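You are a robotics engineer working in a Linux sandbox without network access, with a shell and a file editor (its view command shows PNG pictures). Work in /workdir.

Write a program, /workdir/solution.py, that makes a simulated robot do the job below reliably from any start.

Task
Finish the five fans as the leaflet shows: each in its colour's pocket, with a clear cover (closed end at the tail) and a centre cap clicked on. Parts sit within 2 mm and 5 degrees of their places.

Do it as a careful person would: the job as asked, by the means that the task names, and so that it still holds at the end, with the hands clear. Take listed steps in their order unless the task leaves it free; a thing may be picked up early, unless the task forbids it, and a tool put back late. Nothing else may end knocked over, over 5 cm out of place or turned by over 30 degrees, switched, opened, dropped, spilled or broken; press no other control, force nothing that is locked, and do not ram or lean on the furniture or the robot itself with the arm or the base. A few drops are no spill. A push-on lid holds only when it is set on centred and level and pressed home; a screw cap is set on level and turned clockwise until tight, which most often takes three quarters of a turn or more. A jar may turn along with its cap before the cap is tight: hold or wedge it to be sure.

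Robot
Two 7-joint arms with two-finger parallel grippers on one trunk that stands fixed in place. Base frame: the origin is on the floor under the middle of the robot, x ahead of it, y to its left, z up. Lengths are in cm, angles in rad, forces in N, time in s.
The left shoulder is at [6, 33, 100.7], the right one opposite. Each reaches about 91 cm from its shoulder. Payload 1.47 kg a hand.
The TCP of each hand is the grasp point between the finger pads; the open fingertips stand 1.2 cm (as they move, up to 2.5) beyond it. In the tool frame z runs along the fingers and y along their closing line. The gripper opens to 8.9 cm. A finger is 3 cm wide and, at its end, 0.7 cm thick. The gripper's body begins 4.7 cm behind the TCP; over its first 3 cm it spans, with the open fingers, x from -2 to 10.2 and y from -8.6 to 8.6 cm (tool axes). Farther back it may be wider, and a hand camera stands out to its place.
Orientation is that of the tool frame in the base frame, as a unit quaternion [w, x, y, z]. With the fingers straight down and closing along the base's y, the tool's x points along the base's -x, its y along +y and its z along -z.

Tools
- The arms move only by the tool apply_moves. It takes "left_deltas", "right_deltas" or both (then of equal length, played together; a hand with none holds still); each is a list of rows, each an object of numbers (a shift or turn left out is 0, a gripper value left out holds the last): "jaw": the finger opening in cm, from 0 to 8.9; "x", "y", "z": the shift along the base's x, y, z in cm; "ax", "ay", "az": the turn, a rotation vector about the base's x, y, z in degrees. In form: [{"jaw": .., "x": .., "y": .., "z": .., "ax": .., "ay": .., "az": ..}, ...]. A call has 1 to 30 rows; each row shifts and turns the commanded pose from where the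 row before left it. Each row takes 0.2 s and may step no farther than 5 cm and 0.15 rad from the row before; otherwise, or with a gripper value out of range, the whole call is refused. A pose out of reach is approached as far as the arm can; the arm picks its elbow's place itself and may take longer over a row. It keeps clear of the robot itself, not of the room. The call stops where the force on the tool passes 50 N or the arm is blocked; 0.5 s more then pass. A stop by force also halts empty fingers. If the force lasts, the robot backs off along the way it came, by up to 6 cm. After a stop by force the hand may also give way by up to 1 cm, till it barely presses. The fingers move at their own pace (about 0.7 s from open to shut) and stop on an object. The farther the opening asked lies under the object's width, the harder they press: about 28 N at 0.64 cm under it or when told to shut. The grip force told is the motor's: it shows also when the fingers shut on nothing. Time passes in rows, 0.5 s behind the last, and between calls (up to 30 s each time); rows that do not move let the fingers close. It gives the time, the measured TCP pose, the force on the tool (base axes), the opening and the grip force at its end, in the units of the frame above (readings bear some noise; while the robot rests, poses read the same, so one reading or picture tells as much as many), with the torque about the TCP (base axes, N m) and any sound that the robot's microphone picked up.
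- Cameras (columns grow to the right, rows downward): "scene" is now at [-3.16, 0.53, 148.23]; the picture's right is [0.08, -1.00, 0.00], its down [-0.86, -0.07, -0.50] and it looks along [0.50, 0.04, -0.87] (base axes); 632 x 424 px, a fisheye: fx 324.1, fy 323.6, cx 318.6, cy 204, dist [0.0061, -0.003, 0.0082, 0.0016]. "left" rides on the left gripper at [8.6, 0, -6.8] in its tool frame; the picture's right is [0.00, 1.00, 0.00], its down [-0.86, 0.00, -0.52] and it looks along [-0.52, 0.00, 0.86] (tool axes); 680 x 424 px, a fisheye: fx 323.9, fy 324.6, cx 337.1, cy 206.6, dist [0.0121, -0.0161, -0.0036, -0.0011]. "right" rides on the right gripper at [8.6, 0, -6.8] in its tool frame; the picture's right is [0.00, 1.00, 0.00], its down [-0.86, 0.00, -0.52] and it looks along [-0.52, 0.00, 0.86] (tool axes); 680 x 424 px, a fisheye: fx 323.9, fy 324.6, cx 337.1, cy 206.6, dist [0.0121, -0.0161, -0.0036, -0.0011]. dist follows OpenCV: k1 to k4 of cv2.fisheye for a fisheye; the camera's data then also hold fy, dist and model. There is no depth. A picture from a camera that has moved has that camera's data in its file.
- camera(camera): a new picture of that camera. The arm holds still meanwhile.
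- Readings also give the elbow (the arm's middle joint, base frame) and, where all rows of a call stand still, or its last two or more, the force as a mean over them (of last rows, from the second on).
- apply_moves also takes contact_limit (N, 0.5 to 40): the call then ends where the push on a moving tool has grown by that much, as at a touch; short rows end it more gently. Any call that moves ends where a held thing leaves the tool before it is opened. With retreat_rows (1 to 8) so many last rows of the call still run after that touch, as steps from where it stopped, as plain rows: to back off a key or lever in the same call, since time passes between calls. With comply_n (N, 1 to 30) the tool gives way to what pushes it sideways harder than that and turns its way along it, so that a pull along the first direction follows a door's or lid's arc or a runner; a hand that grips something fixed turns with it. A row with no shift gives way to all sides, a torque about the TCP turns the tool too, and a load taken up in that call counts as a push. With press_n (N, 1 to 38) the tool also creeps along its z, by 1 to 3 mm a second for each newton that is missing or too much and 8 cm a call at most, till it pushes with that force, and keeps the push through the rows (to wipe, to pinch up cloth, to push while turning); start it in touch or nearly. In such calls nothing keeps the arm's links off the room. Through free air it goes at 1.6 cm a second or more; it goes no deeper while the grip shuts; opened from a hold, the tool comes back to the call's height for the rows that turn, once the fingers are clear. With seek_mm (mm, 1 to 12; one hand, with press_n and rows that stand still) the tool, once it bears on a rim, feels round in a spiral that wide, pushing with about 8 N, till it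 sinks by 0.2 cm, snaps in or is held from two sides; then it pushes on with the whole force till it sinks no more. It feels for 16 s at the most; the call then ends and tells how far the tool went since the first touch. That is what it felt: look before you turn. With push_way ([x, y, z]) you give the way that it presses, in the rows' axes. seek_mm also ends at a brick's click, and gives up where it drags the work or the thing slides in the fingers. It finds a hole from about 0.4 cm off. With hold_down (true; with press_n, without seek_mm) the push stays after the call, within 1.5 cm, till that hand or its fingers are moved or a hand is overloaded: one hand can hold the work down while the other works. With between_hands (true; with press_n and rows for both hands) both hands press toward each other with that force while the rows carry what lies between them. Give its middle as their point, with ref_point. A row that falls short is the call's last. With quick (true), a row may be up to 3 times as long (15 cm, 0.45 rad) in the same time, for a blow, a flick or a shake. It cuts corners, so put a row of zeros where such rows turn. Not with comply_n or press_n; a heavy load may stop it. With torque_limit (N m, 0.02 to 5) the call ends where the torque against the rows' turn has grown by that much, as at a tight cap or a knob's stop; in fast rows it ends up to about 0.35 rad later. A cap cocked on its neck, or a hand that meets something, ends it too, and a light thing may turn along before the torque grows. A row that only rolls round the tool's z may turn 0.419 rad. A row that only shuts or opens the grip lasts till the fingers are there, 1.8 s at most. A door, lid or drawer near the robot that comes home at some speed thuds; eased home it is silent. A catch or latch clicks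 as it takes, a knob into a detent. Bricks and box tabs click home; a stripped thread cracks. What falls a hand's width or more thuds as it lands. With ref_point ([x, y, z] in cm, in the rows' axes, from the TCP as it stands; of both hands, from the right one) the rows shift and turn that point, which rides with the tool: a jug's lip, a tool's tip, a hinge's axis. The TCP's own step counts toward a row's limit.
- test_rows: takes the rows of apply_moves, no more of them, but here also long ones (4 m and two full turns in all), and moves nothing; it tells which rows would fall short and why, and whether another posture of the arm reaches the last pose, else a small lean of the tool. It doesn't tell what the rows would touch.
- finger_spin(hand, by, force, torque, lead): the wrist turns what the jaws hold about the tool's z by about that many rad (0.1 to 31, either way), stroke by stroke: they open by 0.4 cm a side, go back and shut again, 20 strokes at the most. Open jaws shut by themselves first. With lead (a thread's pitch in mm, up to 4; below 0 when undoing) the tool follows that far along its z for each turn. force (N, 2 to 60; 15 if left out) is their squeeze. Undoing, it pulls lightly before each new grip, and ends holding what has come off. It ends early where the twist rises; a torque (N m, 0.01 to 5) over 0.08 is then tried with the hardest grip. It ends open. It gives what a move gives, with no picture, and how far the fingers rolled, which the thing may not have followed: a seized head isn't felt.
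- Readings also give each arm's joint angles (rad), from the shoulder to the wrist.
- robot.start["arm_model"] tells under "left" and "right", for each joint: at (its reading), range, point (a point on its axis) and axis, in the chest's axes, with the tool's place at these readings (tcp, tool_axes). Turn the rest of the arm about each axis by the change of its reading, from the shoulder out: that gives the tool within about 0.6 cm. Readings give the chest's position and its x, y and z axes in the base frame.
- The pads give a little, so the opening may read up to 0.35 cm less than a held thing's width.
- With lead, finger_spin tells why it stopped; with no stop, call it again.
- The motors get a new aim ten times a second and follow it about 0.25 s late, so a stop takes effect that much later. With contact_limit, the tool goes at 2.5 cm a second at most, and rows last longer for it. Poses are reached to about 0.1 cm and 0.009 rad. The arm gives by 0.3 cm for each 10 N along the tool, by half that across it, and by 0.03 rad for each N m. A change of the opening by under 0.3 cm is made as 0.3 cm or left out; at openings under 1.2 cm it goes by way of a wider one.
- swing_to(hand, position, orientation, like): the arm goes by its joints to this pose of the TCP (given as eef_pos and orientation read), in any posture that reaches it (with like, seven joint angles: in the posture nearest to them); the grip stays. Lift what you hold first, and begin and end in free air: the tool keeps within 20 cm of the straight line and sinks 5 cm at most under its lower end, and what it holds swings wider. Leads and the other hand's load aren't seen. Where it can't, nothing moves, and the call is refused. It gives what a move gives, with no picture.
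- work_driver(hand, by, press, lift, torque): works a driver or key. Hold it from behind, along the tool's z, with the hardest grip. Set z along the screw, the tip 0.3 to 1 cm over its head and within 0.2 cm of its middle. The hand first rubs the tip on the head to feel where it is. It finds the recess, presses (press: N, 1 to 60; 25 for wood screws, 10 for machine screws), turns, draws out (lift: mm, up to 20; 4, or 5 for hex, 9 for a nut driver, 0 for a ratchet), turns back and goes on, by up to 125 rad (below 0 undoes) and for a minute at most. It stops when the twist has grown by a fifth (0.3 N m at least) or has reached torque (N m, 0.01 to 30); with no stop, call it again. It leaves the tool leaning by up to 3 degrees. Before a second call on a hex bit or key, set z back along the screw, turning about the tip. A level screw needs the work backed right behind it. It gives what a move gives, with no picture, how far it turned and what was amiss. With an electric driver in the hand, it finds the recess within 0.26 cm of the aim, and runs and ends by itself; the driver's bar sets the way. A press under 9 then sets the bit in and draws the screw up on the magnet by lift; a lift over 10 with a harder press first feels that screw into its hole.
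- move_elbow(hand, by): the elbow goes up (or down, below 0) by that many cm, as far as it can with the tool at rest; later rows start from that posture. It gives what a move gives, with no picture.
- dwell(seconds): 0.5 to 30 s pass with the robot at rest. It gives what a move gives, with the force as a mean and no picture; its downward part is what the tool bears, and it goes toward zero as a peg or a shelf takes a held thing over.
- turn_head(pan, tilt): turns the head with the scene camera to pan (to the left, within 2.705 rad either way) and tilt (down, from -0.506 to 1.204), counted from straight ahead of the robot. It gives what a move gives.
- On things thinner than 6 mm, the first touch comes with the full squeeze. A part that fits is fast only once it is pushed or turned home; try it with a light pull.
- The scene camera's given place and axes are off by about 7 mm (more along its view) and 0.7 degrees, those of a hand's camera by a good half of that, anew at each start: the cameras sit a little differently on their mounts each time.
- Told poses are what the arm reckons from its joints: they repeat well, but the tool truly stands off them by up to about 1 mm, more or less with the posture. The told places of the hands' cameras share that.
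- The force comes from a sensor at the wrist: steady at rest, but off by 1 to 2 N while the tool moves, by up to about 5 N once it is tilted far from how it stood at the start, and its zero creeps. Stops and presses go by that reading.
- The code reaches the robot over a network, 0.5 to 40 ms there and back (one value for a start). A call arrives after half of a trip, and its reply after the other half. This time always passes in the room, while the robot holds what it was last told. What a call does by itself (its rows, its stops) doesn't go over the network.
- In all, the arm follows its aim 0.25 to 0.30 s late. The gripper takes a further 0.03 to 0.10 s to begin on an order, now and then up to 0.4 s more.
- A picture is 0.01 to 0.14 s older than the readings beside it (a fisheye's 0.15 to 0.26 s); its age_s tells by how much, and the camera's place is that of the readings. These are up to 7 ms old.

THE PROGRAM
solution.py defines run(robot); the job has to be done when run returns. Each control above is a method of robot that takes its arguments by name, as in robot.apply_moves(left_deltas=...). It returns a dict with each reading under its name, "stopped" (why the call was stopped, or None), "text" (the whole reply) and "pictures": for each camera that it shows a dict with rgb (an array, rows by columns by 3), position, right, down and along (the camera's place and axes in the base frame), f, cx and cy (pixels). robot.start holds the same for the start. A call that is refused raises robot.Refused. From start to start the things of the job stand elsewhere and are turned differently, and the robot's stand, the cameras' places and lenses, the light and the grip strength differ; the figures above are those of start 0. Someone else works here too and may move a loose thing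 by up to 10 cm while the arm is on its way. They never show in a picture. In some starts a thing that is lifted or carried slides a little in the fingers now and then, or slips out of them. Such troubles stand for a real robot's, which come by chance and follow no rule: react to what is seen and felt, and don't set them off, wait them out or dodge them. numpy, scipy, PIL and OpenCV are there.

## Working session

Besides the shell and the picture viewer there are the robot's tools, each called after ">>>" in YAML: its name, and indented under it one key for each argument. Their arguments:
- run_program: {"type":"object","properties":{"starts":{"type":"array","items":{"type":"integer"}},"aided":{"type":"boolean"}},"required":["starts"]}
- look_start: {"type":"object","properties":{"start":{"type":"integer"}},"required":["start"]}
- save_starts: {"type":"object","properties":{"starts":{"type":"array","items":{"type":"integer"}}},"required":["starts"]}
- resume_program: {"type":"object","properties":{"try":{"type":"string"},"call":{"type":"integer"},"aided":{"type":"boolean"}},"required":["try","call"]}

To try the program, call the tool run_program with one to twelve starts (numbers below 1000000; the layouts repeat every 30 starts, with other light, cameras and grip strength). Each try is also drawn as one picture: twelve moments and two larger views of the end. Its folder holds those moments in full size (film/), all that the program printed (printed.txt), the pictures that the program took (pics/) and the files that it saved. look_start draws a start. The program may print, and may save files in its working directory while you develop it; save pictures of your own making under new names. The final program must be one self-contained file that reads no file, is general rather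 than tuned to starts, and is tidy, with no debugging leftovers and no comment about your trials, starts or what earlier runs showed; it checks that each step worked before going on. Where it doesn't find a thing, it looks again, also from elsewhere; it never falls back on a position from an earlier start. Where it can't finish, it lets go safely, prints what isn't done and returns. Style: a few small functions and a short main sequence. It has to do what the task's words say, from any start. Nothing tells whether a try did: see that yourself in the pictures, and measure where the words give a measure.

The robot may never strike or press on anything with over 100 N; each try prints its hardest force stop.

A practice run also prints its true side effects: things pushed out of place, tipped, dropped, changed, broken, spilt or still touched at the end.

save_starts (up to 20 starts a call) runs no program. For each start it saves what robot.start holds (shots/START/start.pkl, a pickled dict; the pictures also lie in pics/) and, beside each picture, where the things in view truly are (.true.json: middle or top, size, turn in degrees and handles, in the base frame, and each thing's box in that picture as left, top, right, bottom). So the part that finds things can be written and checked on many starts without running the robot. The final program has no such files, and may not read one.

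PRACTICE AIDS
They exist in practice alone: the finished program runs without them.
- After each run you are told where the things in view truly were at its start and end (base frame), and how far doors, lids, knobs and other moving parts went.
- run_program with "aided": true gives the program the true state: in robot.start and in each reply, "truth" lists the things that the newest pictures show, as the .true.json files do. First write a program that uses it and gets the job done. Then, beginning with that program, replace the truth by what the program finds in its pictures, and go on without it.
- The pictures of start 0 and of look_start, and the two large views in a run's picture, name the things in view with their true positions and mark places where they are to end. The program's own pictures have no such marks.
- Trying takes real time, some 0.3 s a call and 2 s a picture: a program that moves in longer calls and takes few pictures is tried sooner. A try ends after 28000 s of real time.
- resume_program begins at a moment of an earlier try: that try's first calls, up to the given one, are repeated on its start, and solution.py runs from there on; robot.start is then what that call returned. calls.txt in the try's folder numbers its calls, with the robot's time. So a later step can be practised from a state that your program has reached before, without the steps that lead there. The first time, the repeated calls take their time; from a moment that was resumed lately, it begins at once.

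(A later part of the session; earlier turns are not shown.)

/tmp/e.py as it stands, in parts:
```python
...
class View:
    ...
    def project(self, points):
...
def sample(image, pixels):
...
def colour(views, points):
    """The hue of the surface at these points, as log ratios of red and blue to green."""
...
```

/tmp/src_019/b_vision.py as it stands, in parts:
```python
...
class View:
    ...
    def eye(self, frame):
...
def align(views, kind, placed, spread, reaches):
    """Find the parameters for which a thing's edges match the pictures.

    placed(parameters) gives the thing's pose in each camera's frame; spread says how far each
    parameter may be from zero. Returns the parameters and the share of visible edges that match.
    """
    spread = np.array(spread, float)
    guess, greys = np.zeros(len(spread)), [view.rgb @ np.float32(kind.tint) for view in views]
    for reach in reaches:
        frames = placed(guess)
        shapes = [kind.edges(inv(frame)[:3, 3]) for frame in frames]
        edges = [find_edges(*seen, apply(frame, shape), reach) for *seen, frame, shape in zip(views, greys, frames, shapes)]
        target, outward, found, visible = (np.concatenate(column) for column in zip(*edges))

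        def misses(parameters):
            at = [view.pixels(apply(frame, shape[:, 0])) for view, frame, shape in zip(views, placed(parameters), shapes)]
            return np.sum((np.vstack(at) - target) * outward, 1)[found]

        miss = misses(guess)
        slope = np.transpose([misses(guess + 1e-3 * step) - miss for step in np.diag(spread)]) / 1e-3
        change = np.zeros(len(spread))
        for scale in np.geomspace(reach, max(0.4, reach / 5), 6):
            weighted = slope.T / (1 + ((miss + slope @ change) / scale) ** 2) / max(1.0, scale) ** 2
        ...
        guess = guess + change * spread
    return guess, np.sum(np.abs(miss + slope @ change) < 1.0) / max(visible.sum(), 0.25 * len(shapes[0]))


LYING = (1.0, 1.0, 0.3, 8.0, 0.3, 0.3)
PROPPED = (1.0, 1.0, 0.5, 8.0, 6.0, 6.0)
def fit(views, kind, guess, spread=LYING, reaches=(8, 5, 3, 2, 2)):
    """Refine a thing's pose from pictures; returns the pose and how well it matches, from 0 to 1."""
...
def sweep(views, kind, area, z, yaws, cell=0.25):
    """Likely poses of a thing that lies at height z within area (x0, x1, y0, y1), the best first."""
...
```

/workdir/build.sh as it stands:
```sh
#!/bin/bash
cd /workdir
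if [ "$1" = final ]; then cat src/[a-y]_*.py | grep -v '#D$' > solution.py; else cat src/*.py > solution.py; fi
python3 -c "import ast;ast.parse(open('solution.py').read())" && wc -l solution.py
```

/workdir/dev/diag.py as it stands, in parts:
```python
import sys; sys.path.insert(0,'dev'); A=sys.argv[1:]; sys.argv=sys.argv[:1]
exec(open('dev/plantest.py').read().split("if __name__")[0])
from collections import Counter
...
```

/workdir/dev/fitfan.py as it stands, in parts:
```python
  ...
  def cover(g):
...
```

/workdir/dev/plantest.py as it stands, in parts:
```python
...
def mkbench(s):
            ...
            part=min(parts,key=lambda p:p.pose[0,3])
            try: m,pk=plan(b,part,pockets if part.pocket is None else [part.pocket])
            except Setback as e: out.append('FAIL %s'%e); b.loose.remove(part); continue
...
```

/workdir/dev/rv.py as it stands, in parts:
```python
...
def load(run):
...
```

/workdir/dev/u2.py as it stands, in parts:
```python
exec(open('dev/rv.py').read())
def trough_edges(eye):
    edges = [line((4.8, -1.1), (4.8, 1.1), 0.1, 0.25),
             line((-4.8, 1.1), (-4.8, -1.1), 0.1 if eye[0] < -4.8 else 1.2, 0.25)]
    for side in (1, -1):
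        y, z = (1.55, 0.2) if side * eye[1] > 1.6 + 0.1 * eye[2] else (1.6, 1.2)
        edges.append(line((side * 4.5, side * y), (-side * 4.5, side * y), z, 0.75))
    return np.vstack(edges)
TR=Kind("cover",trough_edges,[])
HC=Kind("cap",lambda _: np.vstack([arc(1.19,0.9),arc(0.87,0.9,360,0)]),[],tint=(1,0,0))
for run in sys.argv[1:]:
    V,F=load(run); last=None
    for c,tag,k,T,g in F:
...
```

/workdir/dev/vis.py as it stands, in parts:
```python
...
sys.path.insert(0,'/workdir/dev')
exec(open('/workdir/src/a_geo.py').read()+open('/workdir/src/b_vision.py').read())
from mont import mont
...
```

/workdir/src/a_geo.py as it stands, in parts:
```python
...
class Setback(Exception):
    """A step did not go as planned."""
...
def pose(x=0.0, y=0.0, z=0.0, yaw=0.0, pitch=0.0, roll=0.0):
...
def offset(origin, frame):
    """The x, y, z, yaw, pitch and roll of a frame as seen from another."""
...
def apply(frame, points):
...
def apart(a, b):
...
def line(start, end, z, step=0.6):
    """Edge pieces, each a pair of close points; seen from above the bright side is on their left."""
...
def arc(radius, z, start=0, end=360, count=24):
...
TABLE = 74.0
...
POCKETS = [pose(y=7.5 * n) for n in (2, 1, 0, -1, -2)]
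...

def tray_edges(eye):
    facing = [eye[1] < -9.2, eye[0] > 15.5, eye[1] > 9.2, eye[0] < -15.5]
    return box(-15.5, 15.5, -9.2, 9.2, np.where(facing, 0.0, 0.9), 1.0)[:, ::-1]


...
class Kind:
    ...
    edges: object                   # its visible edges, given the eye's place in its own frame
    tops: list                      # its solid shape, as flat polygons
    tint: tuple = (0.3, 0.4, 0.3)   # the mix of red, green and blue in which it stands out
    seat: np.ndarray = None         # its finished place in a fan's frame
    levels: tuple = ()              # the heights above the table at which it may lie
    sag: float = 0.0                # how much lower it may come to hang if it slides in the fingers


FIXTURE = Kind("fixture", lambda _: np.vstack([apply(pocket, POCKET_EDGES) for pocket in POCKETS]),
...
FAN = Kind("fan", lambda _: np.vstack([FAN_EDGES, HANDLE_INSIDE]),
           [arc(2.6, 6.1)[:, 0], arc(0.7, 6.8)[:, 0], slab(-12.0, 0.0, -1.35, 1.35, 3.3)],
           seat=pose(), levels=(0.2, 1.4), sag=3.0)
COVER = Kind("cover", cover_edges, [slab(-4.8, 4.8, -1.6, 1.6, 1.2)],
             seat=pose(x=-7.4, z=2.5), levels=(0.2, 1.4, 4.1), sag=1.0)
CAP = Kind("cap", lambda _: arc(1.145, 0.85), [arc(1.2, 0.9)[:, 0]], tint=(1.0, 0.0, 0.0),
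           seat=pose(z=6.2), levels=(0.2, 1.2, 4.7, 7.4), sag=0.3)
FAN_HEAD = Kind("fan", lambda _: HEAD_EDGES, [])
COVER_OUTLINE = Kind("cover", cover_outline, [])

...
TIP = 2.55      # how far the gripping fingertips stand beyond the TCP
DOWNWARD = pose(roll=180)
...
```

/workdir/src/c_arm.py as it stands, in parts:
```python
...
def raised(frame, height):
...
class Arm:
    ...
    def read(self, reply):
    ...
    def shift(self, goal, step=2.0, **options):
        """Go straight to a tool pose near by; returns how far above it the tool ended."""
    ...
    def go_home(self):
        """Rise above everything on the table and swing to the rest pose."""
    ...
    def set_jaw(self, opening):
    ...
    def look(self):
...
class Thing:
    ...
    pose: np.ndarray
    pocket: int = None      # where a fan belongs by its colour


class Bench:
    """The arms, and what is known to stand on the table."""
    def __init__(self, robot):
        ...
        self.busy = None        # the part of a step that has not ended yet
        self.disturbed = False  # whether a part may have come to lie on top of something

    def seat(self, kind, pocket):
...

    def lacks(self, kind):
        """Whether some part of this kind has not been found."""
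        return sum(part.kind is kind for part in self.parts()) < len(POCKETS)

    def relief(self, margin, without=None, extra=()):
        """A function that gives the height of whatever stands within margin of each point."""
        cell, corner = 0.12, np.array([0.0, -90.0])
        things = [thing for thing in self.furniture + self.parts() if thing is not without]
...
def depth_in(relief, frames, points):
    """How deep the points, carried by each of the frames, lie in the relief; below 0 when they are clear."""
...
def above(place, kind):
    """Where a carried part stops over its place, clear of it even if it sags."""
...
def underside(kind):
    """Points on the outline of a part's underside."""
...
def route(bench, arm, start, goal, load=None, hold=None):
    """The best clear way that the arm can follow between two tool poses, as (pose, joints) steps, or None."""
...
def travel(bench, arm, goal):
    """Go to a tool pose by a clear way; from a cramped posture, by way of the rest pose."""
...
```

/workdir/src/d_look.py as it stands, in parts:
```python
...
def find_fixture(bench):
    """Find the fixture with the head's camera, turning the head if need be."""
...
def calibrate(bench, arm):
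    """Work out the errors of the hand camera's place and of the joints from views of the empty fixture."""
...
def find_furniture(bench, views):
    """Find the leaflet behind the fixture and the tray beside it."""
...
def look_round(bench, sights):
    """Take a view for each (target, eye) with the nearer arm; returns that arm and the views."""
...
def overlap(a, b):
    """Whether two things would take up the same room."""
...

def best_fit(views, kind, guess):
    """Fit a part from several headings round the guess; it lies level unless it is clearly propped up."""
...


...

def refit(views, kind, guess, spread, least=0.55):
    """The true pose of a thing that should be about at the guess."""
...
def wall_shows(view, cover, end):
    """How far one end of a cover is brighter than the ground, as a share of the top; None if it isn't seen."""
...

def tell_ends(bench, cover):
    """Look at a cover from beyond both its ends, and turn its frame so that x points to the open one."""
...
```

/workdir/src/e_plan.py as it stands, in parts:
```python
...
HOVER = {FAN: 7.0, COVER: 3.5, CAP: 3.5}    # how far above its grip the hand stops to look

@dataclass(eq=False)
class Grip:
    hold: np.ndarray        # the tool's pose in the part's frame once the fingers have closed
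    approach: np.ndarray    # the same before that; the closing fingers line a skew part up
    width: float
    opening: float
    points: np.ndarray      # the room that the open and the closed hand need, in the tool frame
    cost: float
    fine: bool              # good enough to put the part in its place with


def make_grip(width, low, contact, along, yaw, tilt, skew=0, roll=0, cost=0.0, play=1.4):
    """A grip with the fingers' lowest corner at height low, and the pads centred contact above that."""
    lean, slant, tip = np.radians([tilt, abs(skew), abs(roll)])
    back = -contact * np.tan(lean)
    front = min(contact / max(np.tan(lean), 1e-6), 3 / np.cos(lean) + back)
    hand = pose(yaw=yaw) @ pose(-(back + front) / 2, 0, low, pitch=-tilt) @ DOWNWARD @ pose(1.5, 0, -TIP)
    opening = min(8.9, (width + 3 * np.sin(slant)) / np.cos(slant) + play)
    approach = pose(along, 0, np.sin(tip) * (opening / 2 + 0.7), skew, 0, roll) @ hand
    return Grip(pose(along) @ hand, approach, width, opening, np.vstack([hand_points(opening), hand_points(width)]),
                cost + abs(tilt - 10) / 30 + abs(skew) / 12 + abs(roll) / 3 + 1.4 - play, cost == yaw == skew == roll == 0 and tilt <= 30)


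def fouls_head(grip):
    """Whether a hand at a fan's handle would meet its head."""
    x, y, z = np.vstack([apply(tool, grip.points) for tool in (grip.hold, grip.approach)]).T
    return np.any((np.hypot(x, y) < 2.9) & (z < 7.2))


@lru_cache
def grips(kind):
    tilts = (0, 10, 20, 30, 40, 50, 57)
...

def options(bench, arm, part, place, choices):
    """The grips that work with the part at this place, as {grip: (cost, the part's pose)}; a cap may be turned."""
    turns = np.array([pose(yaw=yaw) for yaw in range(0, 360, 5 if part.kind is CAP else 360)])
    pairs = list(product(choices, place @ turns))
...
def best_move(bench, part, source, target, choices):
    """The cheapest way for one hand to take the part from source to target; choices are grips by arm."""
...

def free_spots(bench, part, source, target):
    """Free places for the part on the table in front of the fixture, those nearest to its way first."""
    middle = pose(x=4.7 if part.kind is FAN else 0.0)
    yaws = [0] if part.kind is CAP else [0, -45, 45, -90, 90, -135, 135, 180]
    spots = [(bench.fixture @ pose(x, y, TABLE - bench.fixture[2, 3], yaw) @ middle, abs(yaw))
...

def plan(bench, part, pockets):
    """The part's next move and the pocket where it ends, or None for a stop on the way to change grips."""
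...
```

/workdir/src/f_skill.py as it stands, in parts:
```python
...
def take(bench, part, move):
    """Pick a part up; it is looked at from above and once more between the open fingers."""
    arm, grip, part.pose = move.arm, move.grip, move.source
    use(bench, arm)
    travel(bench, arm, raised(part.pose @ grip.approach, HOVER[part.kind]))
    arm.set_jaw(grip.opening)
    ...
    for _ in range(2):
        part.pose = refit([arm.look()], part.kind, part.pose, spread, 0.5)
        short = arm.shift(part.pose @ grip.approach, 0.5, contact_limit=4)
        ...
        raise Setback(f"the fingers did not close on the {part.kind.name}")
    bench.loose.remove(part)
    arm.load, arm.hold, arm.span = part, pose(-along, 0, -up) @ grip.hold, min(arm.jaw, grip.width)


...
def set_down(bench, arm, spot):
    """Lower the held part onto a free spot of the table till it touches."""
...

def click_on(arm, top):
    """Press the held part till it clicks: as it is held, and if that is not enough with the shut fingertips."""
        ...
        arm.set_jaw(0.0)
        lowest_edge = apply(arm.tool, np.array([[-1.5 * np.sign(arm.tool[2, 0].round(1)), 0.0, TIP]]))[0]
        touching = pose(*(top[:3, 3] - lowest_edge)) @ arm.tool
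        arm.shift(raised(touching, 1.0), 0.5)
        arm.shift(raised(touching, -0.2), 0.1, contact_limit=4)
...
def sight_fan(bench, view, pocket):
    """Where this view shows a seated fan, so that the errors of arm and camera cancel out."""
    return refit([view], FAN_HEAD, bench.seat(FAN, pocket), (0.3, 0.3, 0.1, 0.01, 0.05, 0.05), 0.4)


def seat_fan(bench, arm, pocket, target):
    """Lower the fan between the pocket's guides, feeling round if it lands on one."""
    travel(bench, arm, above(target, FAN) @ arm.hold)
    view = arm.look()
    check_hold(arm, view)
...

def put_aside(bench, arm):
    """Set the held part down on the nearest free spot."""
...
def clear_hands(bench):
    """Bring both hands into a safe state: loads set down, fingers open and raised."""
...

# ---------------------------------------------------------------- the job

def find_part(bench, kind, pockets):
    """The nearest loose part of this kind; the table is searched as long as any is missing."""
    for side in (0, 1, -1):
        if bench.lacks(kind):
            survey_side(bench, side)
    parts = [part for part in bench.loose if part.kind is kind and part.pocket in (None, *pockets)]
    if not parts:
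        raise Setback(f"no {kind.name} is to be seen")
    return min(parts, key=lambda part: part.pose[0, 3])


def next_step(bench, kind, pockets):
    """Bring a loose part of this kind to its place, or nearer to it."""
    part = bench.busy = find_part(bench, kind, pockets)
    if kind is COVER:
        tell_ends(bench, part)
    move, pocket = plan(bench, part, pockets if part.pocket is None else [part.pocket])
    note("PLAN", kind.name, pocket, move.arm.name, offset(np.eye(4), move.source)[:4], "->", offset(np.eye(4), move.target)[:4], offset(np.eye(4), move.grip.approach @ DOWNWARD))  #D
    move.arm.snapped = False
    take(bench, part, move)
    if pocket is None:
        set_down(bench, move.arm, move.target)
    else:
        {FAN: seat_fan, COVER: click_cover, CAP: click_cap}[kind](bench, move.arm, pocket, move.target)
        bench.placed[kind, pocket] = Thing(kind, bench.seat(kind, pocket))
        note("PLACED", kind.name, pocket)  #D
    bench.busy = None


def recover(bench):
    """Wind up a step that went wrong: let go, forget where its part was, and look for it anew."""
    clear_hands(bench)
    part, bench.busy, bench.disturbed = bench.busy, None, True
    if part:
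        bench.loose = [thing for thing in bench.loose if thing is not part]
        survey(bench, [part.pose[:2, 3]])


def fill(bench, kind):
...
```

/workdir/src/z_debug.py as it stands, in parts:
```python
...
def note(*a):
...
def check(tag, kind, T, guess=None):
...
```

View /workdir/v/u3.png

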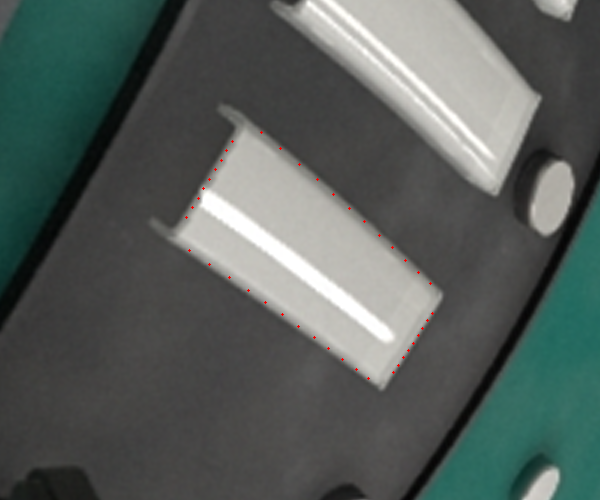

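```bash
cd /workdir && cp -r src /tmp/src_023 && python3 - <<'E'
import re
def sub(f,a,b,n=1):
    s=open(f).read(); assert s.count(a)>=1,(f,a); open(f,'w').write(s.replace(a,b) if n==0 else s.replace(a,b,n))
g='src/a_geo.py'
sub(g,'''def tray_edges(eye):''','''def trough_edges(eye):
    """A cover on its back: a wall shows down to its foot if it faces the eye, else up to its rim."""
    edges = [line((4.8, -1.1), (4.8, 1.1), 0.1, 0.25),
             line((-4.8, 1.1), (-4.8, -1.1), 0.1 if eye[0] < -4.8 else 1.2, 0.25)]
    for side in (1, -1):
        y, z = (1.55, 0.2) if side * eye[1] > 1.6 + 0.1 * eye[2] else (1.6, 1.2)
        edges.append(line((side * 4.5, side * y), (-side * 4.5, side * y), z, 0.75))
    return np.vstack(edges)


def tray_edges(eye):''')
sub(g,'''    tops: list                      # its solid shape, as flat polygons
''','''    tops: list = ()                 # its solid shape, as flat polygons
''')
sub(g,'''    sag: float = 0.0                # how much lower it may come to hang if it slides in the fingers
''','''    sag: float = 0.0                # how much lower it may come to hang if it slides in the fingers
    back: "Kind" = None             # how it looks when it lies on its back
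''')
sub(g,'''levels=(0.2, 1.4, 4.1), sag=1.0)''','''levels=(0.2, 1.4, 4.1), sag=1.0, back=Kind("cover", trough_edges))''')
sub(g,'''           seat=pose(z=6.2), levels=(0.2, 1.2, 4.7, 7.4), sag=0.3)''','''           seat=pose(z=6.2), levels=(0.2, 1.2, 4.7, 7.4), sag=0.3,
           back=Kind("cap", lambda _: np.vstack([arc(1.19, 0.9), arc(0.87, 0.9, 360, 0)]), tint=(1.0, 0.0, 0.0)))''')
sub(g,'HEAD_EDGES, [])','HEAD_EDGES)'); sub(g,'cover_outline, [])','cover_outline)')
sub('src/b_vision.py','''    return guess, np.sum(np.abs(miss + slope @ change) < 1.0) / max(visible.sum(), 0.25 * len(shapes[0]))''',
'''    return guess, np.clip(2 - np.abs(miss + slope @ change), 0, 1).sum() / max(visible.sum(), 0.25 * len(shapes[0]))''')
sub('src/c_arm.py','''    pocket: int = None      # where a fan belongs by its colour
''','''    upturned: bool = False  # whether it lies on its back
    pocket: int = None      # where a fan belongs by its colour

    @property
    def looks(self):
        return self.kind.back if self.upturned else self.kind
''')
E
./build.sh && cat > dev/t10.py <<'E'
exec(open('dev/rv.py').read())
out={}
for run in sys.argv[1:]:
    V,F=load(run)
    for kinds,first in(((FAN,),'fan'),((COVER,CAP),'cover')):
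        c0=min(c for c,tag,k,T,g in F if k==first); vs=[V[c] for c in V.calls if c<=c0][-6:]
        for v in vs: v.frame=v.fix@v.frame
        for kind in kinds:
            seen={}
            for v in vs:
                for k,T,t in map(_tpose,v.truth):
                    if k is kind: seen[tuple(t['centre'])]=T
            seen=[T for T in seen.values() if T[1,3]<62]
            if not seen: continue
            m=np.mean([T[:2,3] for T in seen],0); area=[28,98,m[1]-20,m[1]+20]
            gs=sweep(vs,kind,area,74.2,{FAN: np.arange(0, 360, 4), COVER: np.arange(0, 180, 6), CAP: [0]}[kind])[:16]
            for T in seen: out.setdefault((kind.name,'up',1),[]).append(fit(vs,kind,T)[1])
            for g in gs:
              for nm,kk in(('up',kind),('back',kind.back)):
                if not kk: continue
                P,mm=max([fit(vs,kk,g,s) for s in(LYING,PROPPED)],key=lambda r:r[1])
                if not any(apart(P,T)<1.5 and (kind is not FAN or P[:3,0]@T[:3,0]>.95) for T in seen): out.setdefault((kind.name,nm,0),[]).append(mm)
for k in sorted(out): a=np.sort(out[k]); print(k,len(a),a[:6] if k[2] else a[::-1][:8])
E
timeout 550 python3 dev/t10.py 023_start{31,37,40,41,46,52,54,56}
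grep -h "refit" runs/023_*/notes.txt | awk '{k=$5; v=$4; if(v<0.6) print k, v}' | sort | uniq -c | awk '{printf "%s:%s(%s) ",$2,$3,$1}'
```

```text
1200 solution.py
('cap', 'back', 0) 88 [0.36 0.35 0.35 0.32 0.3  0.3  0.3  0.29]
('cap', 'up', 0) 88 [0.57 0.52 0.52 0.51 0.51 0.5  0.49 0.46]
('cap', 'up', 1) 40 [1. 1. 1. 1. 1. 1.]
('cover', 'back', 0) 88 [0.75 0.72 0.7  0.7  0.69 0.68 0.67 0.66]
('cover', 'up', 0) 88 [0.76 0.72 0.72 0.72 0.72 0.69 0.68 0.67]
('cover', 'up', 1) 40 [0.93 0.94 0.94 0.95 0.96 0.97]
('fan', 'up', 0) 88 [0.67 0.67 0.63 0.63 0.62 0.62 0.62 0.6 ]
('fan', 'up', 1) 40 [0.82 0.82 0.87 0.87 0.9  0.91]
cap:0.08(1) cap:0.12(1) cap:0.17(1) cap:0.21(1) cap:0.29(1) cap:0.38(1) cap:0.46(3) cap:0.50(2) cover:0.26(2) cover:0.29(1) cover:0.47(1) cover:0.48(1) cover:0.50(7) cover:0.52(1) fan:0.18(2) fan:0.19(1) fan:0.23(1) fixture:0.34(1) fixture:0.37(1) fixture:0.38(1) fixture:0.39(1) fixture:0.40(2) fixture:0.41(2) fixture:0.43(2) fixture:0.44(2) fixture:0.45(3) fixture:0.46(1) fixture:0.47(1) fixture:0.48(3) fixture:0.52(3) fixture:0.53(4) fixture:0.54(1) fixture:0.55(1) fixture:0.56(2) fixture:0.57(2) fixture:0.59(2) 
```

```bash
cd /workdir && python3 - <<'E'
def sub(f,a,b,n=1):
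    s=open(f).read(); assert s.count(a)>=1,(f,a); open(f,'w').write(s.replace(a,b) if n==0 else s.replace(a,b,n))
def cut(f,a,b,new):
    s=open(f).read(); i=s.index(a); j=s.index(b,i) if b else len(s); open(f,'w').write(s[:i]+new+s[j:])
c='src/c_arm.py'
sub(c,'''        self.disturbed = False  # whether a part may have come to lie on top of something
''','')
sub(c,'''    pocket: int = None      # where a fan belongs by its colour
''','''    strayed: bool = False   # whether it was found only after a setback
    pocket: int = None      # where a fan belongs by its colour
''')
sub(c,'''    def lacks(self, kind):
        """Whether some part of this kind has not been found."""
        return sum(part.kind is kind for part in self.parts()) < len(POCKETS)
''','''    def lacks(self, kind):
        """How many parts of this kind have not been found."""
        return len(POCKETS) - sum(part.kind is kind for part in self.parts())

    def open_pockets(self, kind):
        return [pocket for pocket in range(len(POCKETS)) if (kind, pocket) not in self.placed]
''')
d='src/d_look.py'
cut(d,'def best_fit(','def refit(','''def best_fit(views, kind, guess, strayed):
    """Fit a part in several ways round the guess; only one that has strayed may lie on its back."""
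    turns = {FAN: (0, -6, 6), COVER: (0, 180), CAP: (0,)}[kind]
    sides = [(kind, 0.0), (kind.back, 0.2 if kind is CAP else -0.02)] if strayed and kind.back else [(kind, 0.0)]
    results = []
    for turn, (looks, favour), (spread, bonus) in product(turns, sides, ((LYING, 0.06), (PROPPED, 0.0))):
        place, match = fit(views, looks, guess @ pose(yaw=turn), spread)
        results.append((match + favour + bonus, Thing(kind, place, looks is not kind, strayed), match))
    return max(results, key=lambda result: result[0])[1:]


def credible(views, relief, thing):
    """Whether a part rests on something, and is seen from two sides unless that is the table or the tray."""
    seen = sum(sample(view.free, view.project(thing.pose[None, None, :3, 3])).item() > 0.5 for view in views)
    return ((seen > 1 or thing.pose[2, 3] < TABLE + 0.7)
            and (thing.kind is FAN or abs(depth_in(relief, thing.pose, underside(thing.kind))) < 0.45))


def detect(bench, views, kind, area, level, strayed):
    """Note the missing parts of one kind that lie about level above the table within an area."""
    yaws = {FAN: np.arange(0, 360, 4), COVER: np.arange(0, 180, 6), CAP: [0]}[kind]
    found, failures, least, relief = [], 0, 0.74 if kind is FAN else 0.82, bench.relief(0.0)
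    for guess in sweep(views, kind, area, TABLE + level, yaws):
        taken = bench.parts() + [thing for thing, match in found if match > 0.85]
        if failures < (16 if kind is FAN else 9) and not any(overlap(Thing(kind, guess), thing) for thing in taken):
            thing, match = best_fit(views, kind, guess, strayed)
            if match > least and credible(views, relief, thing):
                found.append((thing, match))
            else:
                failures += 1
    for thing, match in sorted(found, key=lambda result: -result[1]):
        if bench.lacks(kind) and not any(overlap(thing, other) for other in bench.parts()):
            bench.loose.append(thing)
            check("found %.2f" % match + " upturned" * thing.upturned, thing.kind, thing.pose)  #D


def survey(bench, spots, levels):
    """Look at these spots from three sides each, and note the loose parts round them on so many levels."""
    spots = np.array(spots)
    arm, views = look_round(bench, [(np.r_[spot, TABLE], np.r_[spot + side, TABLE + 27])
                                    for spot in spots for side in [(-15, 0), (5, 14), (5, -14)]])
    area = np.c_[spots.min(0) - 20, spots.max(0) + 20].ravel()
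    area[3] = min(area[3], bench.fixture[1, 3] + 56)
    bench.loose = [thing for thing in bench.loose if norm(thing.pose[:2, 3] - spots, axis=1).min() > 10]
    for kind in FAN, COVER, CAP:
        for level in kind.levels[:levels]:
            if bench.lacks(kind):
                detect(bench, views, kind, area, level, levels > 1)
    for fan in [thing for thing in bench.loose if thing.kind is FAN and thing.pocket is None]:
        hue = colour(views, apply(fan.pose, arc(2.35, 6.05)[:, 0]))
        fan.pocket = int(np.argmin(norm(bench.labels[arm] - hue, axis=1)))
        note("hue", np.float64(norm(bench.labels[arm] - hue, axis=1)))  #D


def survey_side(bench, side, levels):
    """Survey the table to the left (1) or right (-1) of the fixture, or the fixture and its front (0)."""
    spots = [(-20, 37 * side), (14, 37 * side)] if side else [(-24, 0), (-5, 0)]
    survey(bench, bench.fixture[:2, 3] + spots, levels)


''')
cut(d,'def tell_ends(',None,'''def inspect_cover(bench, cover):
    """Look at a cover from beyond both its ends: which side is up, and which end is the open one."""
    sights = [[(end * 4.8, 0, 0), (end * 19, 0, 19)] for end in (1, -1)]
    if cover.strayed:
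        sights.append([(0, 0, 0), (0, np.copysign(15, cover.pose[0, 1] * -1), 19)])
    _, views = look_round(bench, apply(cover.pose, np.array(sights)))
    if cover.strayed:
        seen, match = best_fit(views, COVER, cover.pose, True)
        check("side %.2f" % match + " upturned" * seen.upturned, COVER, seen.pose)  #D
        cover.pose, cover.upturned = seen.pose, seen.upturned
    if not cover.upturned:
        cover.pose = refit(views, COVER_OUTLINE, cover.pose, (0.5, 0.5, 0.15, 3.0, 0.3, 0.3))
        walls = [(end, wall_shows(view, cover.pose, end)) for view in views for end in (1, -1)]
        if sum(end * (wall - 0.12) for end, wall in walls if wall is not None) > 0:
            cover.pose = cover.pose @ pose(yaw=180)
    check("ends", COVER, cover.pose)  #D
''')
sub(d,'np.copysign(15, cover.pose[0, 1] * -1)','-np.copysign(15, cover.pose[0, 1])')
e='src/e_plan.py'
sub(e,'''def options(bench''','''def turning_grips(kind):
    """Steep grips with which a part that lies on its back can be stood on end."""
    if kind is CAP:
        return [make_grip(2.4, 0.12, 0.5, -0.1, 0, 57)]
    return [make_grip(3.2, 0.22, 0.55, along, yaw, tilt) for along, yaw in [(-3, 0), (3, 180)] for tilt in (40, 50, 57)]


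def options(bench''')
sub(e,'''range(0, 360, 5 if part.kind is CAP else 360)])''','''range(0, 360, 5 if part.kind is CAP and place[2, 2] > 0.5 else 360)])''')
sub(e,'''    yaws = [0] if part.kind is CAP else [0''','''    yaws = [0] if part.kind is CAP and not part.upturned else [0''')
cut(e,'def plan(',None,'''def leaning_spots(bench, part):
    """Places where an upturned part can be stood on end, to tip over onto a free spot."""
    leans = {CAP: [pose(-2.1, 0, 1.62, pitch=86)],
             COVER: [pose(-4.3, 0, 4.92, pitch=110) @ pose(yaw=yaw) for yaw in (0, 180)]}[part.kind]
    return [spot @ lean for spot in free_spots(bench, part, part.pose, bench.fixture)[:40] for lean in leans]


def plan(bench, part, targets, fit_grips):
    """The part's next move and the number of its target, or None for a stop on the way to change grips."""
    choices = dict.fromkeys(bench.arms, fit_grips)
    for number, target in enumerate(targets):
        move = best_move(bench, part, part.pose, target, choices)
        if move:
            return move, number
    fetching = {}
    for arm in bench.arms:
        possible = options(bench, arm, part, part.pose, grips(part.kind))
        fetching[arm] = sorted(possible, key=lambda grip: possible[grip][0])[:8]
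    for spot in free_spots(bench, part, part.pose, targets[0])[:80]:
        move = best_move(bench, part, part.pose, spot, fetching)
        if move and any(best_move(bench, part, spot, target, choices) for target in targets):
            return move, None
    raise Setback(f"no hand can fetch the {part.kind.name} at {part.pose[:2, 3].round()}")
''')
f='src/f_skill.py'
sub(f,'refit([arm.look()], part.kind, part.pose, spread, 0.5)','refit([arm.look()], part.looks, part.pose, spread, 0.5)')
sub(f,'''    arm, grip, part.pose = move.arm, move.grip, move.source
''','''    arm, grip, part.pose = move.arm, move.grip, move.source
    note("PLAN", part.kind.name, move.arm.name, offset(np.eye(4), move.source)[:4], "->", offset(np.eye(4), move.target)[:5], offset(np.eye(4), move.grip.approach @ DOWNWARD))  #D
''')
sub(f,'''    bench.loose.remove(part)
''','''    bench.loose.remove(part)
    arm.snapped = False
''')
sub(f,'''def click_on(arm, top):''','''def fingertips_at(arm, place):
    """The tool pose, turned as it is now, in which the lowest edge of the shut fingertips is at this place."""
    lowest_edge = apply(arm.tool, np.array([[-1.5 * np.sign(arm.tool[2, 0].round(1)), 0.0, TIP]]))[0]
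    return pose(*(place[:3, 3] - lowest_edge)) @ arm.tool


def click_on(arm, top):''')
sub(f,'''        lowest_edge = apply(arm.tool, np.array([[-1.5 * np.sign(arm.tool[2, 0].round(1)), 0.0, TIP]]))[0]
        touching = pose(*(top[:3, 3] - lowest_edge)) @ arm.tool
''','''        touching = fingertips_at(arm, top)
''')
sub(f,'''    return refit([view], FAN_HEAD, bench.seat(FAN, pocket), (0.3, 0.3, 0.1, 0.01, 0.05, 0.05), 0.4)
''','''    try:
        return refit([view], FAN_HEAD, bench.seat(FAN, pocket), (0.3, 0.3, 0.1, 0.01, 0.05, 0.05), 0.4)
    except Setback:
        if (COVER, pocket) not in bench.placed:
            del bench.placed[FAN, pocket]
        raise
''')
sub(f,'''def put_aside(''','''def tip_cap(arm, standing):
    """Push a cap that stands on its rim over onto its open side."""
    arm.set_jaw(0.0)
    start, end = (fingertips_at(arm, standing @ pose(z=z)) for z in (-1.4, 1.8))
    arm.shift(raised(start, arm.tool[2, 3] - start[2, 3]))
    arm.shift(start, 0.5, contact_limit=5)
    arm.shift(end, 0.3, contact_limit=5)


def put_aside(''')
cut(f,'# ---------------------------------------------------------------- the job',None,'''# ---------------------------------------------------------------- the job

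def find_part(bench, kind):
    """The nearest loose part of this kind; while any is missing the table is searched, and then what stands on it."""
    for levels, side in product((2, 4), (0, 1, -1)):
        if bench.lacks(kind):
            survey_side(bench, side, levels)
    parts = [part for part in bench.loose if part.kind is kind and part.pocket in (None, *bench.open_pockets(kind))]
    if not parts:
        raise Setback(f"no {kind.name} is to be seen")
    return min(parts, key=lambda part: part.pose[0, 3])


def look_again(bench):
    """Let go, forget where the part in work was, and look for it anew."""
    clear_hands(bench)
    part, bench.busy = bench.busy, None
    bench.loose = [thing for thing in bench.loose if thing is not part]
    survey(bench, [part.pose[:2, 3]], 2)


def turn_over(bench, part):
    """Stand an upturned part on end and let it tip over, or bring it to where that can be done."""
    move, number = plan(bench, part, leaning_spots(bench, part), turning_grips(part.kind))
    take(bench, part, move)
    set_down(bench, move.arm, move.target)
    if number is not None:
        if part.kind is CAP:
            tip_cap(move.arm, move.target)
        look_again(bench)


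def put_on(bench, part):
    """Bring a part to its place, or to where it can be gripped anew for that."""
    kind = part.kind
    pockets = [part.pocket] if kind is FAN else bench.open_pockets(kind)
    move, number = plan(bench, part, [bench.seat(kind, pocket) for pocket in pockets],
                        [grip for grip in grips(kind) if grip.fine])
    take(bench, part, move)
    if number is None:
        set_down(bench, move.arm, move.target)
    else:
        {FAN: seat_fan, COVER: click_cover, CAP: click_cap}[kind](bench, move.arm, pockets[number], move.target)
        bench.placed[kind, pockets[number]] = Thing(kind, bench.seat(kind, pockets[number]))
        note("PLACED", kind.name, pockets[number])  #D


def next_step(bench):
    """Handle one part: all fans come first, then the covers, then the caps."""
    if bench.busy:
        look_again(bench)
    part = bench.busy = find_part(bench, next(filter(bench.open_pockets, (FAN, COVER, CAP))))
    if part.kind is COVER:
        inspect_cover(bench, part)
    (turn_over if part.upturned else put_on)(bench, part)
    bench.busy = None


def assemble(bench):
    """Go on through setbacks till all parts are in place, or till many steps in a row have been in vain."""
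    done, in_vain = 0, 0
    while any(map(bench.open_pockets, (FAN, COVER, CAP))):
        try:
            next_step(bench)
        except (Setback, bench.robot.Refused) as setback:
            print(f"Setback: {setback}.")
            note("SETBACK", setback)  #D
        done, in_vain = max(done, len(bench.placed)), 0 if len(bench.placed) > done else in_vain + 1
        if in_vain > 11:
            raise Setback(", ".join(f"{len(bench.open_pockets(kind))} {kind.name}s" for kind in (FAN, COVER, CAP))
                          + " are not in place")


def run(robot):
    bench = Bench(robot)
    try:
        for arm in bench.arms:
            arm.go_home()
        find_fixture(bench)
        find_furniture(bench, [view for arm in bench.arms for view in calibrate(bench, arm)])
        survey_side(bench, -1, 1)
        survey_side(bench, 1, 1)
        assemble(bench)
    except (Setback, robot.Refused) as setback:
        print(f"Not finished: {setback}.")
    try:
        clear_hands(bench)
        for arm in bench.arms:
            travel(bench, arm, arm.home)
    except (Setback, robot.Refused) as setback:
        print(f"The hands are not clear: {setback}.")
''')
sub('dev/plantest.py','''m,pk=plan(b,part,pockets if part.pocket is None else [part.pocket])''','''pks=pockets if part.pocket is None else [part.pocket]; m,pk=plan(b,part,[b.seat(kind,p) for p in pks],[g for g in grips(kind) if g.fine]); pk=None if pk is None else pks[pk]''')
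E
./build.sh; cat > dev/turntest.py <<'E'
import sys; sys.path.insert(0,'dev')
exec(open('dev/plantest.py').read().split("if __name__")[0])
rng=np.random.default_rng(1)
for s in map(int,sys.argv[1:]):
    b=mkbench(s); b.loose=[t for t in b.loose if t.kind is not FAN]
    for n in range(5): b.placed[FAN,n]=Thing(FAN,b.seat(FAN,n))
    out=[]
    for kind in COVER,CAP:
      for k in range(4):
        old=[t for t in b.loose if t.kind is kind][k%3]
        if k==0: P=old.pose
        else:
            while 1:
                P=pose(rng.uniform(36,52),rng.uniform(-35,25),74,rng.uniform(0,360))
                if b.relief(0.3)(apply(P,underside(kind))).max()==74: break
        keep=old.pose; old.pose=P; old.upturned=True; t0=time.time()
        try:
            m,n=plan(b,old,leaning_spots(b,old),turning_grips(kind)); out.append(f"{kind.name}@{P[:2,3].round()} {m.arm.name[0]} n={n} {time.time()-t0:.0f}s")
        except Setback as e: out.append(f'FAIL {e} {time.time()-t0:.0f}s')
        old.pose=keep; old.upturned=False
    print(s,' | '.join(out),flush=True)
E
timeout 550 python3 dev/turntest.py 1 7 10 12
```

```text
1273 solution.py
```

```bash
cd /workdir && cat > dev/turn2.py <<'E'
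import sys; sys.path.insert(0,'dev')
exec(open('dev/plantest.py').read().split("if __name__")[0])
b=mkbench(1); b.loose=[t for t in b.loose if t.kind is not FAN]
for n in range(5): b.placed[FAN,n]=Thing(FAN,b.seat(FAN,n))
print(b.fixture[:2,3])
for kind in COVER,CAP:
    part=[t for t in b.loose if t.kind is kind][0]; part.upturned=True; G=turning_grips(kind)
    for yaw in range(0,360,45):
        part.pose=pose(43,-5,74,yaw); print(kind.name,yaw,[len(options(b,a,part,part.pose,G)) for a in b.arms])
    t0=time.time(); L=leaning_spots(b,part); print(len(L),time.time()-t0)
    t0=time.time()
    print([[len(options(b,a,part,T,G)) for a in b.arms] for T in L],time.time()-t0)
    t0=time.time()
    for T in L[:40]:
        if any(options(b,a,part,T,G) for a in b.arms): print(offset(np.eye(4),T).round(), best_move(b,part,part.pose,T,dict.fromkeys(b.arms,G)) is not None,time.time()-t0,flush=True)
E
timeout 200 python3 dev/turn2.py
```

```text
[63.3 12. ]
cover 0 [4, 4]
cover 45 [3, 3]
cover 90 [4, 6]
cover 135 [3, 3]
cover 180 [4, 4]
cover 225 [3, 3]
cover 270 [4, 6]
cover 315 [3, 3]
80 0.026626110076904297
[[2, 2], [2, 2], [2, 2], [2, 2], [0, 2], [0, 2], [2, 2], [2, 2], [2, 2], [2, 2], [1, 2], [1, 2], [2, 2], [2, 2], [2, 2], [2, 2], [2, 2], [2, 2], [2, 2], [2, 2], [2, 1], [2, 1], [2, 2], [2, 2], [2, 2], [2, 2], [0, 2], [0, 2], [2, 2], [2, 2], [2, 2], [2, 2], [2, 2], [2, 2], [2, 2], [2, 2], [2, 2], [2, 2], [2, 2], [2, 2], [2, 0], [2, 0], [0, 2], [0, 2], [2, 2], [2, 2], [2, 2], [2, 2], [2, 0], [2, 0], [2, 2], [2, 2], [2, 2], [2, 2], [2, 2], [2, 2], [2, 0], [2, 0], [2, 2], [2, 2], [2, 2], [2, 2], [2, 2], [2, 2], [2, 2], [2, 2], [0, 2], [0, 2], [2, 2], [2, 2], [2, 2], [2, 2], [2, 0], [2, 0], [2, 0], [2, 0], [0, 2], [0, 2], [2, 2], [2, 2]] 3.061284065246582
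[ 33.  -4.  79. 180.  70. 180.] True 0.13612008094787598
[ 33.  -4.  79.   0. -70. 180.] False 0.20647096633911133
[ 33.   4.  79. 180.  70. 180.] True 0.36930203437805176
[ 33.   4.  79.   0. -70. 180.] False 0.43738770484924316
[ 38. -12.  79. 180.  70. 180.] True 0.5864191055297852
[ 38. -12.  79.   0. -70. 180.] False 0.6746764183044434
[ 42.   0.  79.  90.  70. 180.] True 0.821190595626831
[ 42.   0.  79. -90. -70. 180.] False 0.8971207141876221
[  42.   -8.   79.  -90.   70. -180.] True 1.0522232055664062
[ 42.  -8.  79.  90. -70. 180.] False 1.1226806640625
[  34.   -1.   79.  135.   70. -180.] True 1.267582654953003
[ 34.  -1.  79. -45. -70. 180.] False 1.354935646057129
[  34.   -7.   79. -135.   70.  180.] True 1.5114872455596924
[ 34.  -7.  79.  45. -70. 180.] False 1.596334457397461
[ 33.  12.  79. 180.  70. 180.] True 1.9508426189422607
[ 33.  12.  79.   0. -70. 180.] False 2.033289909362793
[ 33. -12.  79. 180.  70. 180.] True 2.1839025020599365
[ 33. -12.  79.   0. -70. 180.] False 2.2698752880096436
[  34.    7.   79.  135.   70. -180.] True 2.451822519302368
[ 34.   7.  79. -45. -70. 180.] False 2.535282850265503
[  34.    1.   79. -135.   70.  180.] True 2.9123411178588867
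[ 34.   1.  79.  45. -70. 180.] False 3.017791748046875
[ 28.  -4.  79. 180.  70. 180.] True 3.1916685104370117
[ 28.  -4.  79.   0. -70. 180.] False 3.275813341140747
[ 28.   4.  79. 180.  70. 180.] True 3.5155954360961914
[ 28.   4.  79.   0. -70. 180.] False 3.595608949661255
[  39.   -9.   79.  135.   70. -180.] True 3.7430903911590576
[ 39.  -9.  79. -45. -70. 180.] False 3.8119568824768066
[ 42.   8.  79.  90.  70. 180.] True 3.9664156436920166
[ 42.   8.  79. -90. -70. 180.] False 4.041885614395142
[  42.   -0.   79.  -90.   70. -180.] True 4.462578296661377
[ 42.  -0.  79.  90. -70. 180.] False 4.537079572677612
[ 28.  12.  79. 180.  70. 180.] True 4.7515974044799805
[ 28.  12.  79.   0. -70. 180.] False 4.8306050300598145
[ 37.   0.  79.  90.  70. 180.] True 4.987589120864868
[ 37.   0.  79. -90. -70. 180.] False 5.057899236679077
[  37.   -8.   79.  -90.   70. -180.] True 5.209032297134399
[ 37.  -8.  79.  90. -70. 180.] False 5.296496629714966
[  34.   15.   79.  135.   70. -180.] True 5.457063913345337
[ 34.  15.  79. -45. -70. 180.] False 5.540241241455078
cap 0 [0, 0]
cap 45 [0, 0]
cap 90 [0, 0]
cap 135 [0, 0]
cap 180 [0, 0]
cap 225 [0, 0]
cap 270 [0, 0]
cap 315 [0, 0]
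40 0.02457261085510254
[[0, 0], [0, 0], [0, 0], [0, 0], [0, 0], [0, 0], [0, 0], [0, 0], [0, 0], [0, 0], [0, 0], [0, 0], [0, 0], [0, 0], [0, 0], [0, 0], [0, 0], [0, 0], [0, 0], [0, 0], [0, 0], [0, 0], [0, 0], [0, 0], [0, 0], [0, 0], [0, 0], [0, 0], [0, 0], [0, 0], [0, 0], [0, 0], [0, 0], [0, 0], [0, 0], [0, 0], [0, 0], [0, 0], [0, 0], [0, 0]] 0.8125715255737305
```

```bash
cd /workdir && python3 - <<'E'
def sub(f,a,b,n=1):
    s=open(f).read(); assert s.count(a)>=1,(f,a); open(f,'w').write(s.replace(a,b) if n==0 else s.replace(a,b,n))
def cut(f,a,b,new):
    s=open(f).read(); i=s.index(a); j=s.index(b,i) if b else len(s); open(f,'w').write(s[:i]+new+s[j:])
e='src/e_plan.py'
cut(e,'@dataclass\nclass Move:','def free_spots(','''@dataclass
class Move:
    arm: Arm
    grip: Grip
    source: np.ndarray
    target: np.ndarray
    number: int     # of the target, among those asked for; None for a stop on the way


def has_route(bench, part, move):
    arm, start, hold = move.arm, move.source @ move.grip.approach, move.grip.hold
    return (route(bench, arm, start, above(move.target, part.kind) @ hold, part, hold)
            and route(bench, arm, arm.home, raised(start, HOVER[part.kind])))


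def moves(bench, part, source, targets, offered):
    """For each target in turn to which one hand can take the part from source, the cheapest way to do so."""
    starts = {arm: options(bench, arm, part, source, offered) for arm in bench.arms}
    for number, target in enumerate(targets):
        found = []
        for arm, start in starts.items():
            handy = sorted(start, key=lambda grip: start[grip][0])[:8]
            found += [(start[grip][0] + 2 * cost, Move(arm, grip, start[grip][1], end, number))
                      for grip, (cost, end) in options(bench, arm, part, target, handy).items()]
        for _, move in sorted(found, key=lambda result: result[0])[:4]:
            if has_route(bench, part, move):
                yield move
                break


''')
cut(e,'def plan(',None,'''def plan(bench, part, targets, offered):
    """The part's next move: to a target with one of the offered grips, or first to a spot where one can be taken."""
    for move in moves(bench, part, part.pose, targets, offered):
        return move
    for move in moves(bench, part, part.pose, free_spots(bench, part, part.pose, targets[0])[:80], grips(part.kind)):
        if any(moves(bench, part, move.target, targets, offered)):
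            move.number = None
            return move
    raise Setback(f"no hand can fetch the {part.kind.name} at {part.pose[:2, 3].round()}")
''')
sub(e,'1.62, pitch=86','1.7, pitch=86')
f='src/f_skill.py'
sub(f,'move, number = plan(','move = plan(',0)
sub(f,'''    move = plan(bench, part, [bench.seat(kind, pocket) for pocket in pockets],
                        [grip for grip in grips(kind) if grip.fine])''','''    seats = [bench.seat(kind, pocket) for pocket in pockets]
    move = plan(bench, part, seats, [grip for grip in grips(kind) if grip.fine])''')
sub(f,'if number is','if move.number is',0)
sub(f,'''        {FAN: seat_fan, COVER: click_cover, CAP: click_cap}[kind](bench, move.arm, pockets[number], move.target)
        bench.placed[kind, pockets[number]] = Thing(kind, bench.seat(kind, pockets[number]))
        note("PLACED", kind.name, pockets[number])  #D''','''        pocket = pockets[move.number]
        {FAN: seat_fan, COVER: click_cover, CAP: click_cap}[kind](bench, move.arm, pocket, move.target)
        bench.placed[kind, pocket] = Thing(kind, seats[move.number])
        note("PLACED", kind.name, pocket)  #D''')
sub('dev/plantest.py','m,pk=plan(b,part,[b.seat(kind,p) for p in pks],[g for g in grips(kind) if g.fine]); pk=None if pk is None else pks[pk]','m=plan(b,part,[b.seat(kind,p) for p in pks],[g for g in grips(kind) if g.fine]); pk=None if m.number is None else pks[m.number]')
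sub('dev/turntest.py','m,n=plan(b,old,leaning_spots(b,old),turning_grips(kind));','m=plan(b,old,leaning_spots(b,old),turning_grips(kind)); n=m.number;')
E
./build.sh; (timeout 280 python3 dev/turntest.py 1 7 10 &  timeout 280 python3 dev/turntest.py 12 3 20; wait)
```

```text
1274 solution.py
12 cover@[ 54. -28.] r n=0 0s | cover@[44. 22.] l n=0 0s | cover@[36. 10.] l n=0 0s | cover@[41. 12.] l n=0 0s | cap@[ 36. -22.] l n=None 1s | cap@[ 43. -27.] r n=1 0s | cap@[ 39. -19.] r n=1 0s | cap@[40. -6.] l n=0 0s
3 cover@[ 54. -28.] r n=0 0s | cover@[ 40. -25.] r n=1 0s | cover@[ 44. -28.] r n=None 3s | cover@[37. -3.] r n=0 0s | cap@[ 54. -36.] r n=None 1s | cap@[37.  3.] r n=1 0s | cap@[ 45. -19.] l n=None 7s | cap@[44. -4.] r n=2 0s
20 cover@[ 54. -18.] r n=0 0s | cover@[38. 14.] l n=0 0s | cover@[ 40. -35.] r n=0 0s | cover@[48. 15.] l n=0 0s | cap@[ 39. -27.] r n=None 1s | cap@[39.  3.] r n=0 0s | cap@[36.  5.] r n=0 0s | cap@[49. 18.] l n=4 0s
1 cover@[ 36. -11.] r n=0 0s | cover@[36. 10.] r n=None 13s | cover@[41. 12.] l n=0 0s | cover@[40. -6.] r n=1 1s | cap@[ 40. -23.] r n=None 1s | cap@[ 44. -28.] r n=None 11s | cap@[37. -3.] l n=None 9s | cap@[37.  3.] r n=1 0s
7 cover@[ 54. -28.] r n=0 0s | cover@[ 45. -19.] r n=0 0s | cover@[44. -4.] r n=0 0s | cover@[38. 14.] l n=0 0s | cap@[ 54. -36.] r n=None 2s | cap@[ 49. -24.] l n=3 0s | cap@[ 39. -30.] r n=0 0s | cap@[50. 18.] l n=3 0s
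10 cover@[ 54. -33.] r n=0 0s | cover@[48. 15.] l n=0 0s | cover@[39.  3.] r n=0 0s | cover@[36.  5.] r n=0 0s | cap@[ 42. -38.] r n=None 1s | cap@[49. 18.] l n=1 0s | cap@[40. 11.] r n=1 0s | cap@[ 49. -31.] r n=0 0s
```

```bash
cd /workdir && ls /tmp/*.py | head -20; for r in 31 37 40; do grep -E "calibrated|leaflet|tray|PLACED" runs/023_start$r/notes.txt | cut -c1-220 | tr '\n' ';' | sed 's/PLACED //g'; echo; done; sed -n '485,492p' runs/023_start37/calls.txt | cut -c1-150; ls shots | tr '\n' ' '
```

```text
/tmp/a.py
/tmp/e.py
/tmp/x.py
[24 28] calibrated 6 [0.24, -0.41, -0.5, 0.12, 0.07, -0.14] [63.31, 11.87, 75.03, 0.03] [0.13, 0.02, -0.13, 0.04, 0.04, -0.04, -0.03] 0.96;[44 50] calibrated 6 [-0.12, -0.2, -0.55, 0.36, 0.06, 0.1] [63.27, 12.02, 75.0, -0.12] [-0.01, 0.01, 0.02, -0.03, 0.02, 0.06, 0.07] 0.95;[44 50] leaflet [86.22, 11.26, 74.01, 0.47, 0.0, 0.0] 0.81;[44 50] tray [68.64, -21.19, 73.99, 2.09, 0.0, 0.0] 0.72;[104 128] fan 1;[130 161] fan 3;[157 198] fan 2;[188 255] fan 4;[229 309] fan 0;[270 364] cover 0;[307 418] cover 1;[349 476] cover 2;[390 532] cover 3;[512 690] cover 4;[542 731] cap 0;[573 772] cap 1;[599 807] cap 2;
[23 27] calibrated 6 [0.01, 0.14, 0.22, 0.05, -0.01, -0.01] [68.33, 1.82, 75.03, 0.07] [-0.26, -0.01, 0.2, 0.03, 0.45, -0.0, -0.01] 0.95;[42 50] calibrated 6 [0.08, 0.25, 0.73, 0.11, 0.11, -0.05] [68.32, 2.02, 75.01, -0.04] [-0.04, 0.01, 0.04, -0.02, 0.03, 0.06, 0.01] 0.96;[42 50] leaflet [90.95, 1.91, 74.01, -0.01, 0.0, -0.0] 0.82;[42 50] tray [66.31, -30.23, 73.98, -0.05, 0.0, 0.0] 0.73;[130 178] fan 4;[160 219] fan 3;[181 245] fan 1;[208 286] fan 2;[300 439] fan 0;[342 498] cover 0;[436 627] cover 1;[469 673] cover 2;
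[23 28] calibrated 6 [0.24, -0.14, 0.46, 0.37, -0.04, -0.23] [68.35, -3.02, 75.03, 0.13] [-0.06, -0.03, 0.06, 0.09, 0.03, -0.06, -0.08] 0.96;[43 50] calibrated 6 [-0.39, -0.27, -0.19, -0.47, -0.19, 0.64] [68.28, -3.12, 74.98, 0.03] [0.08, 0.01, -0.09, -0.06, 0.07, 0.04, -0.07] 0.96;[43 50] leaflet [90.92, -3.07, 74.01, 0.0, 0.0, 0.0] 0.80;[43 50] tray [66.3, -35.35, 73.96, 0.04, 0.0, 0.0] 0.89;[133 170] fan 3;[155 198] fan 1;[183 236] fan 4;[241 318] fan 2;[286 386] fan 0;[325 442] cover 0;[363 496] cover 1;[401 547] cover 2;[439 598] cover 3;[499 674] cover 4;[529 718] cap 0;[555 752] cap 1;[584 789] cap 2;[824 1075] cap 3;
485 691.0 s camera
486 691.8 s apply_moves
487 693.0 s apply_moves
488 693.9 s swing_to
489 694.7 s swing_to
490 696.8 s swing_to
491 697.8 s apply_moves
492 699.2 s apply_moves
0 1 10 11 12 13 14 15 16 17 18 19 2 20 21 22 23 24 25 26 27 28 29 3 4 5 6 7 8 9 
```

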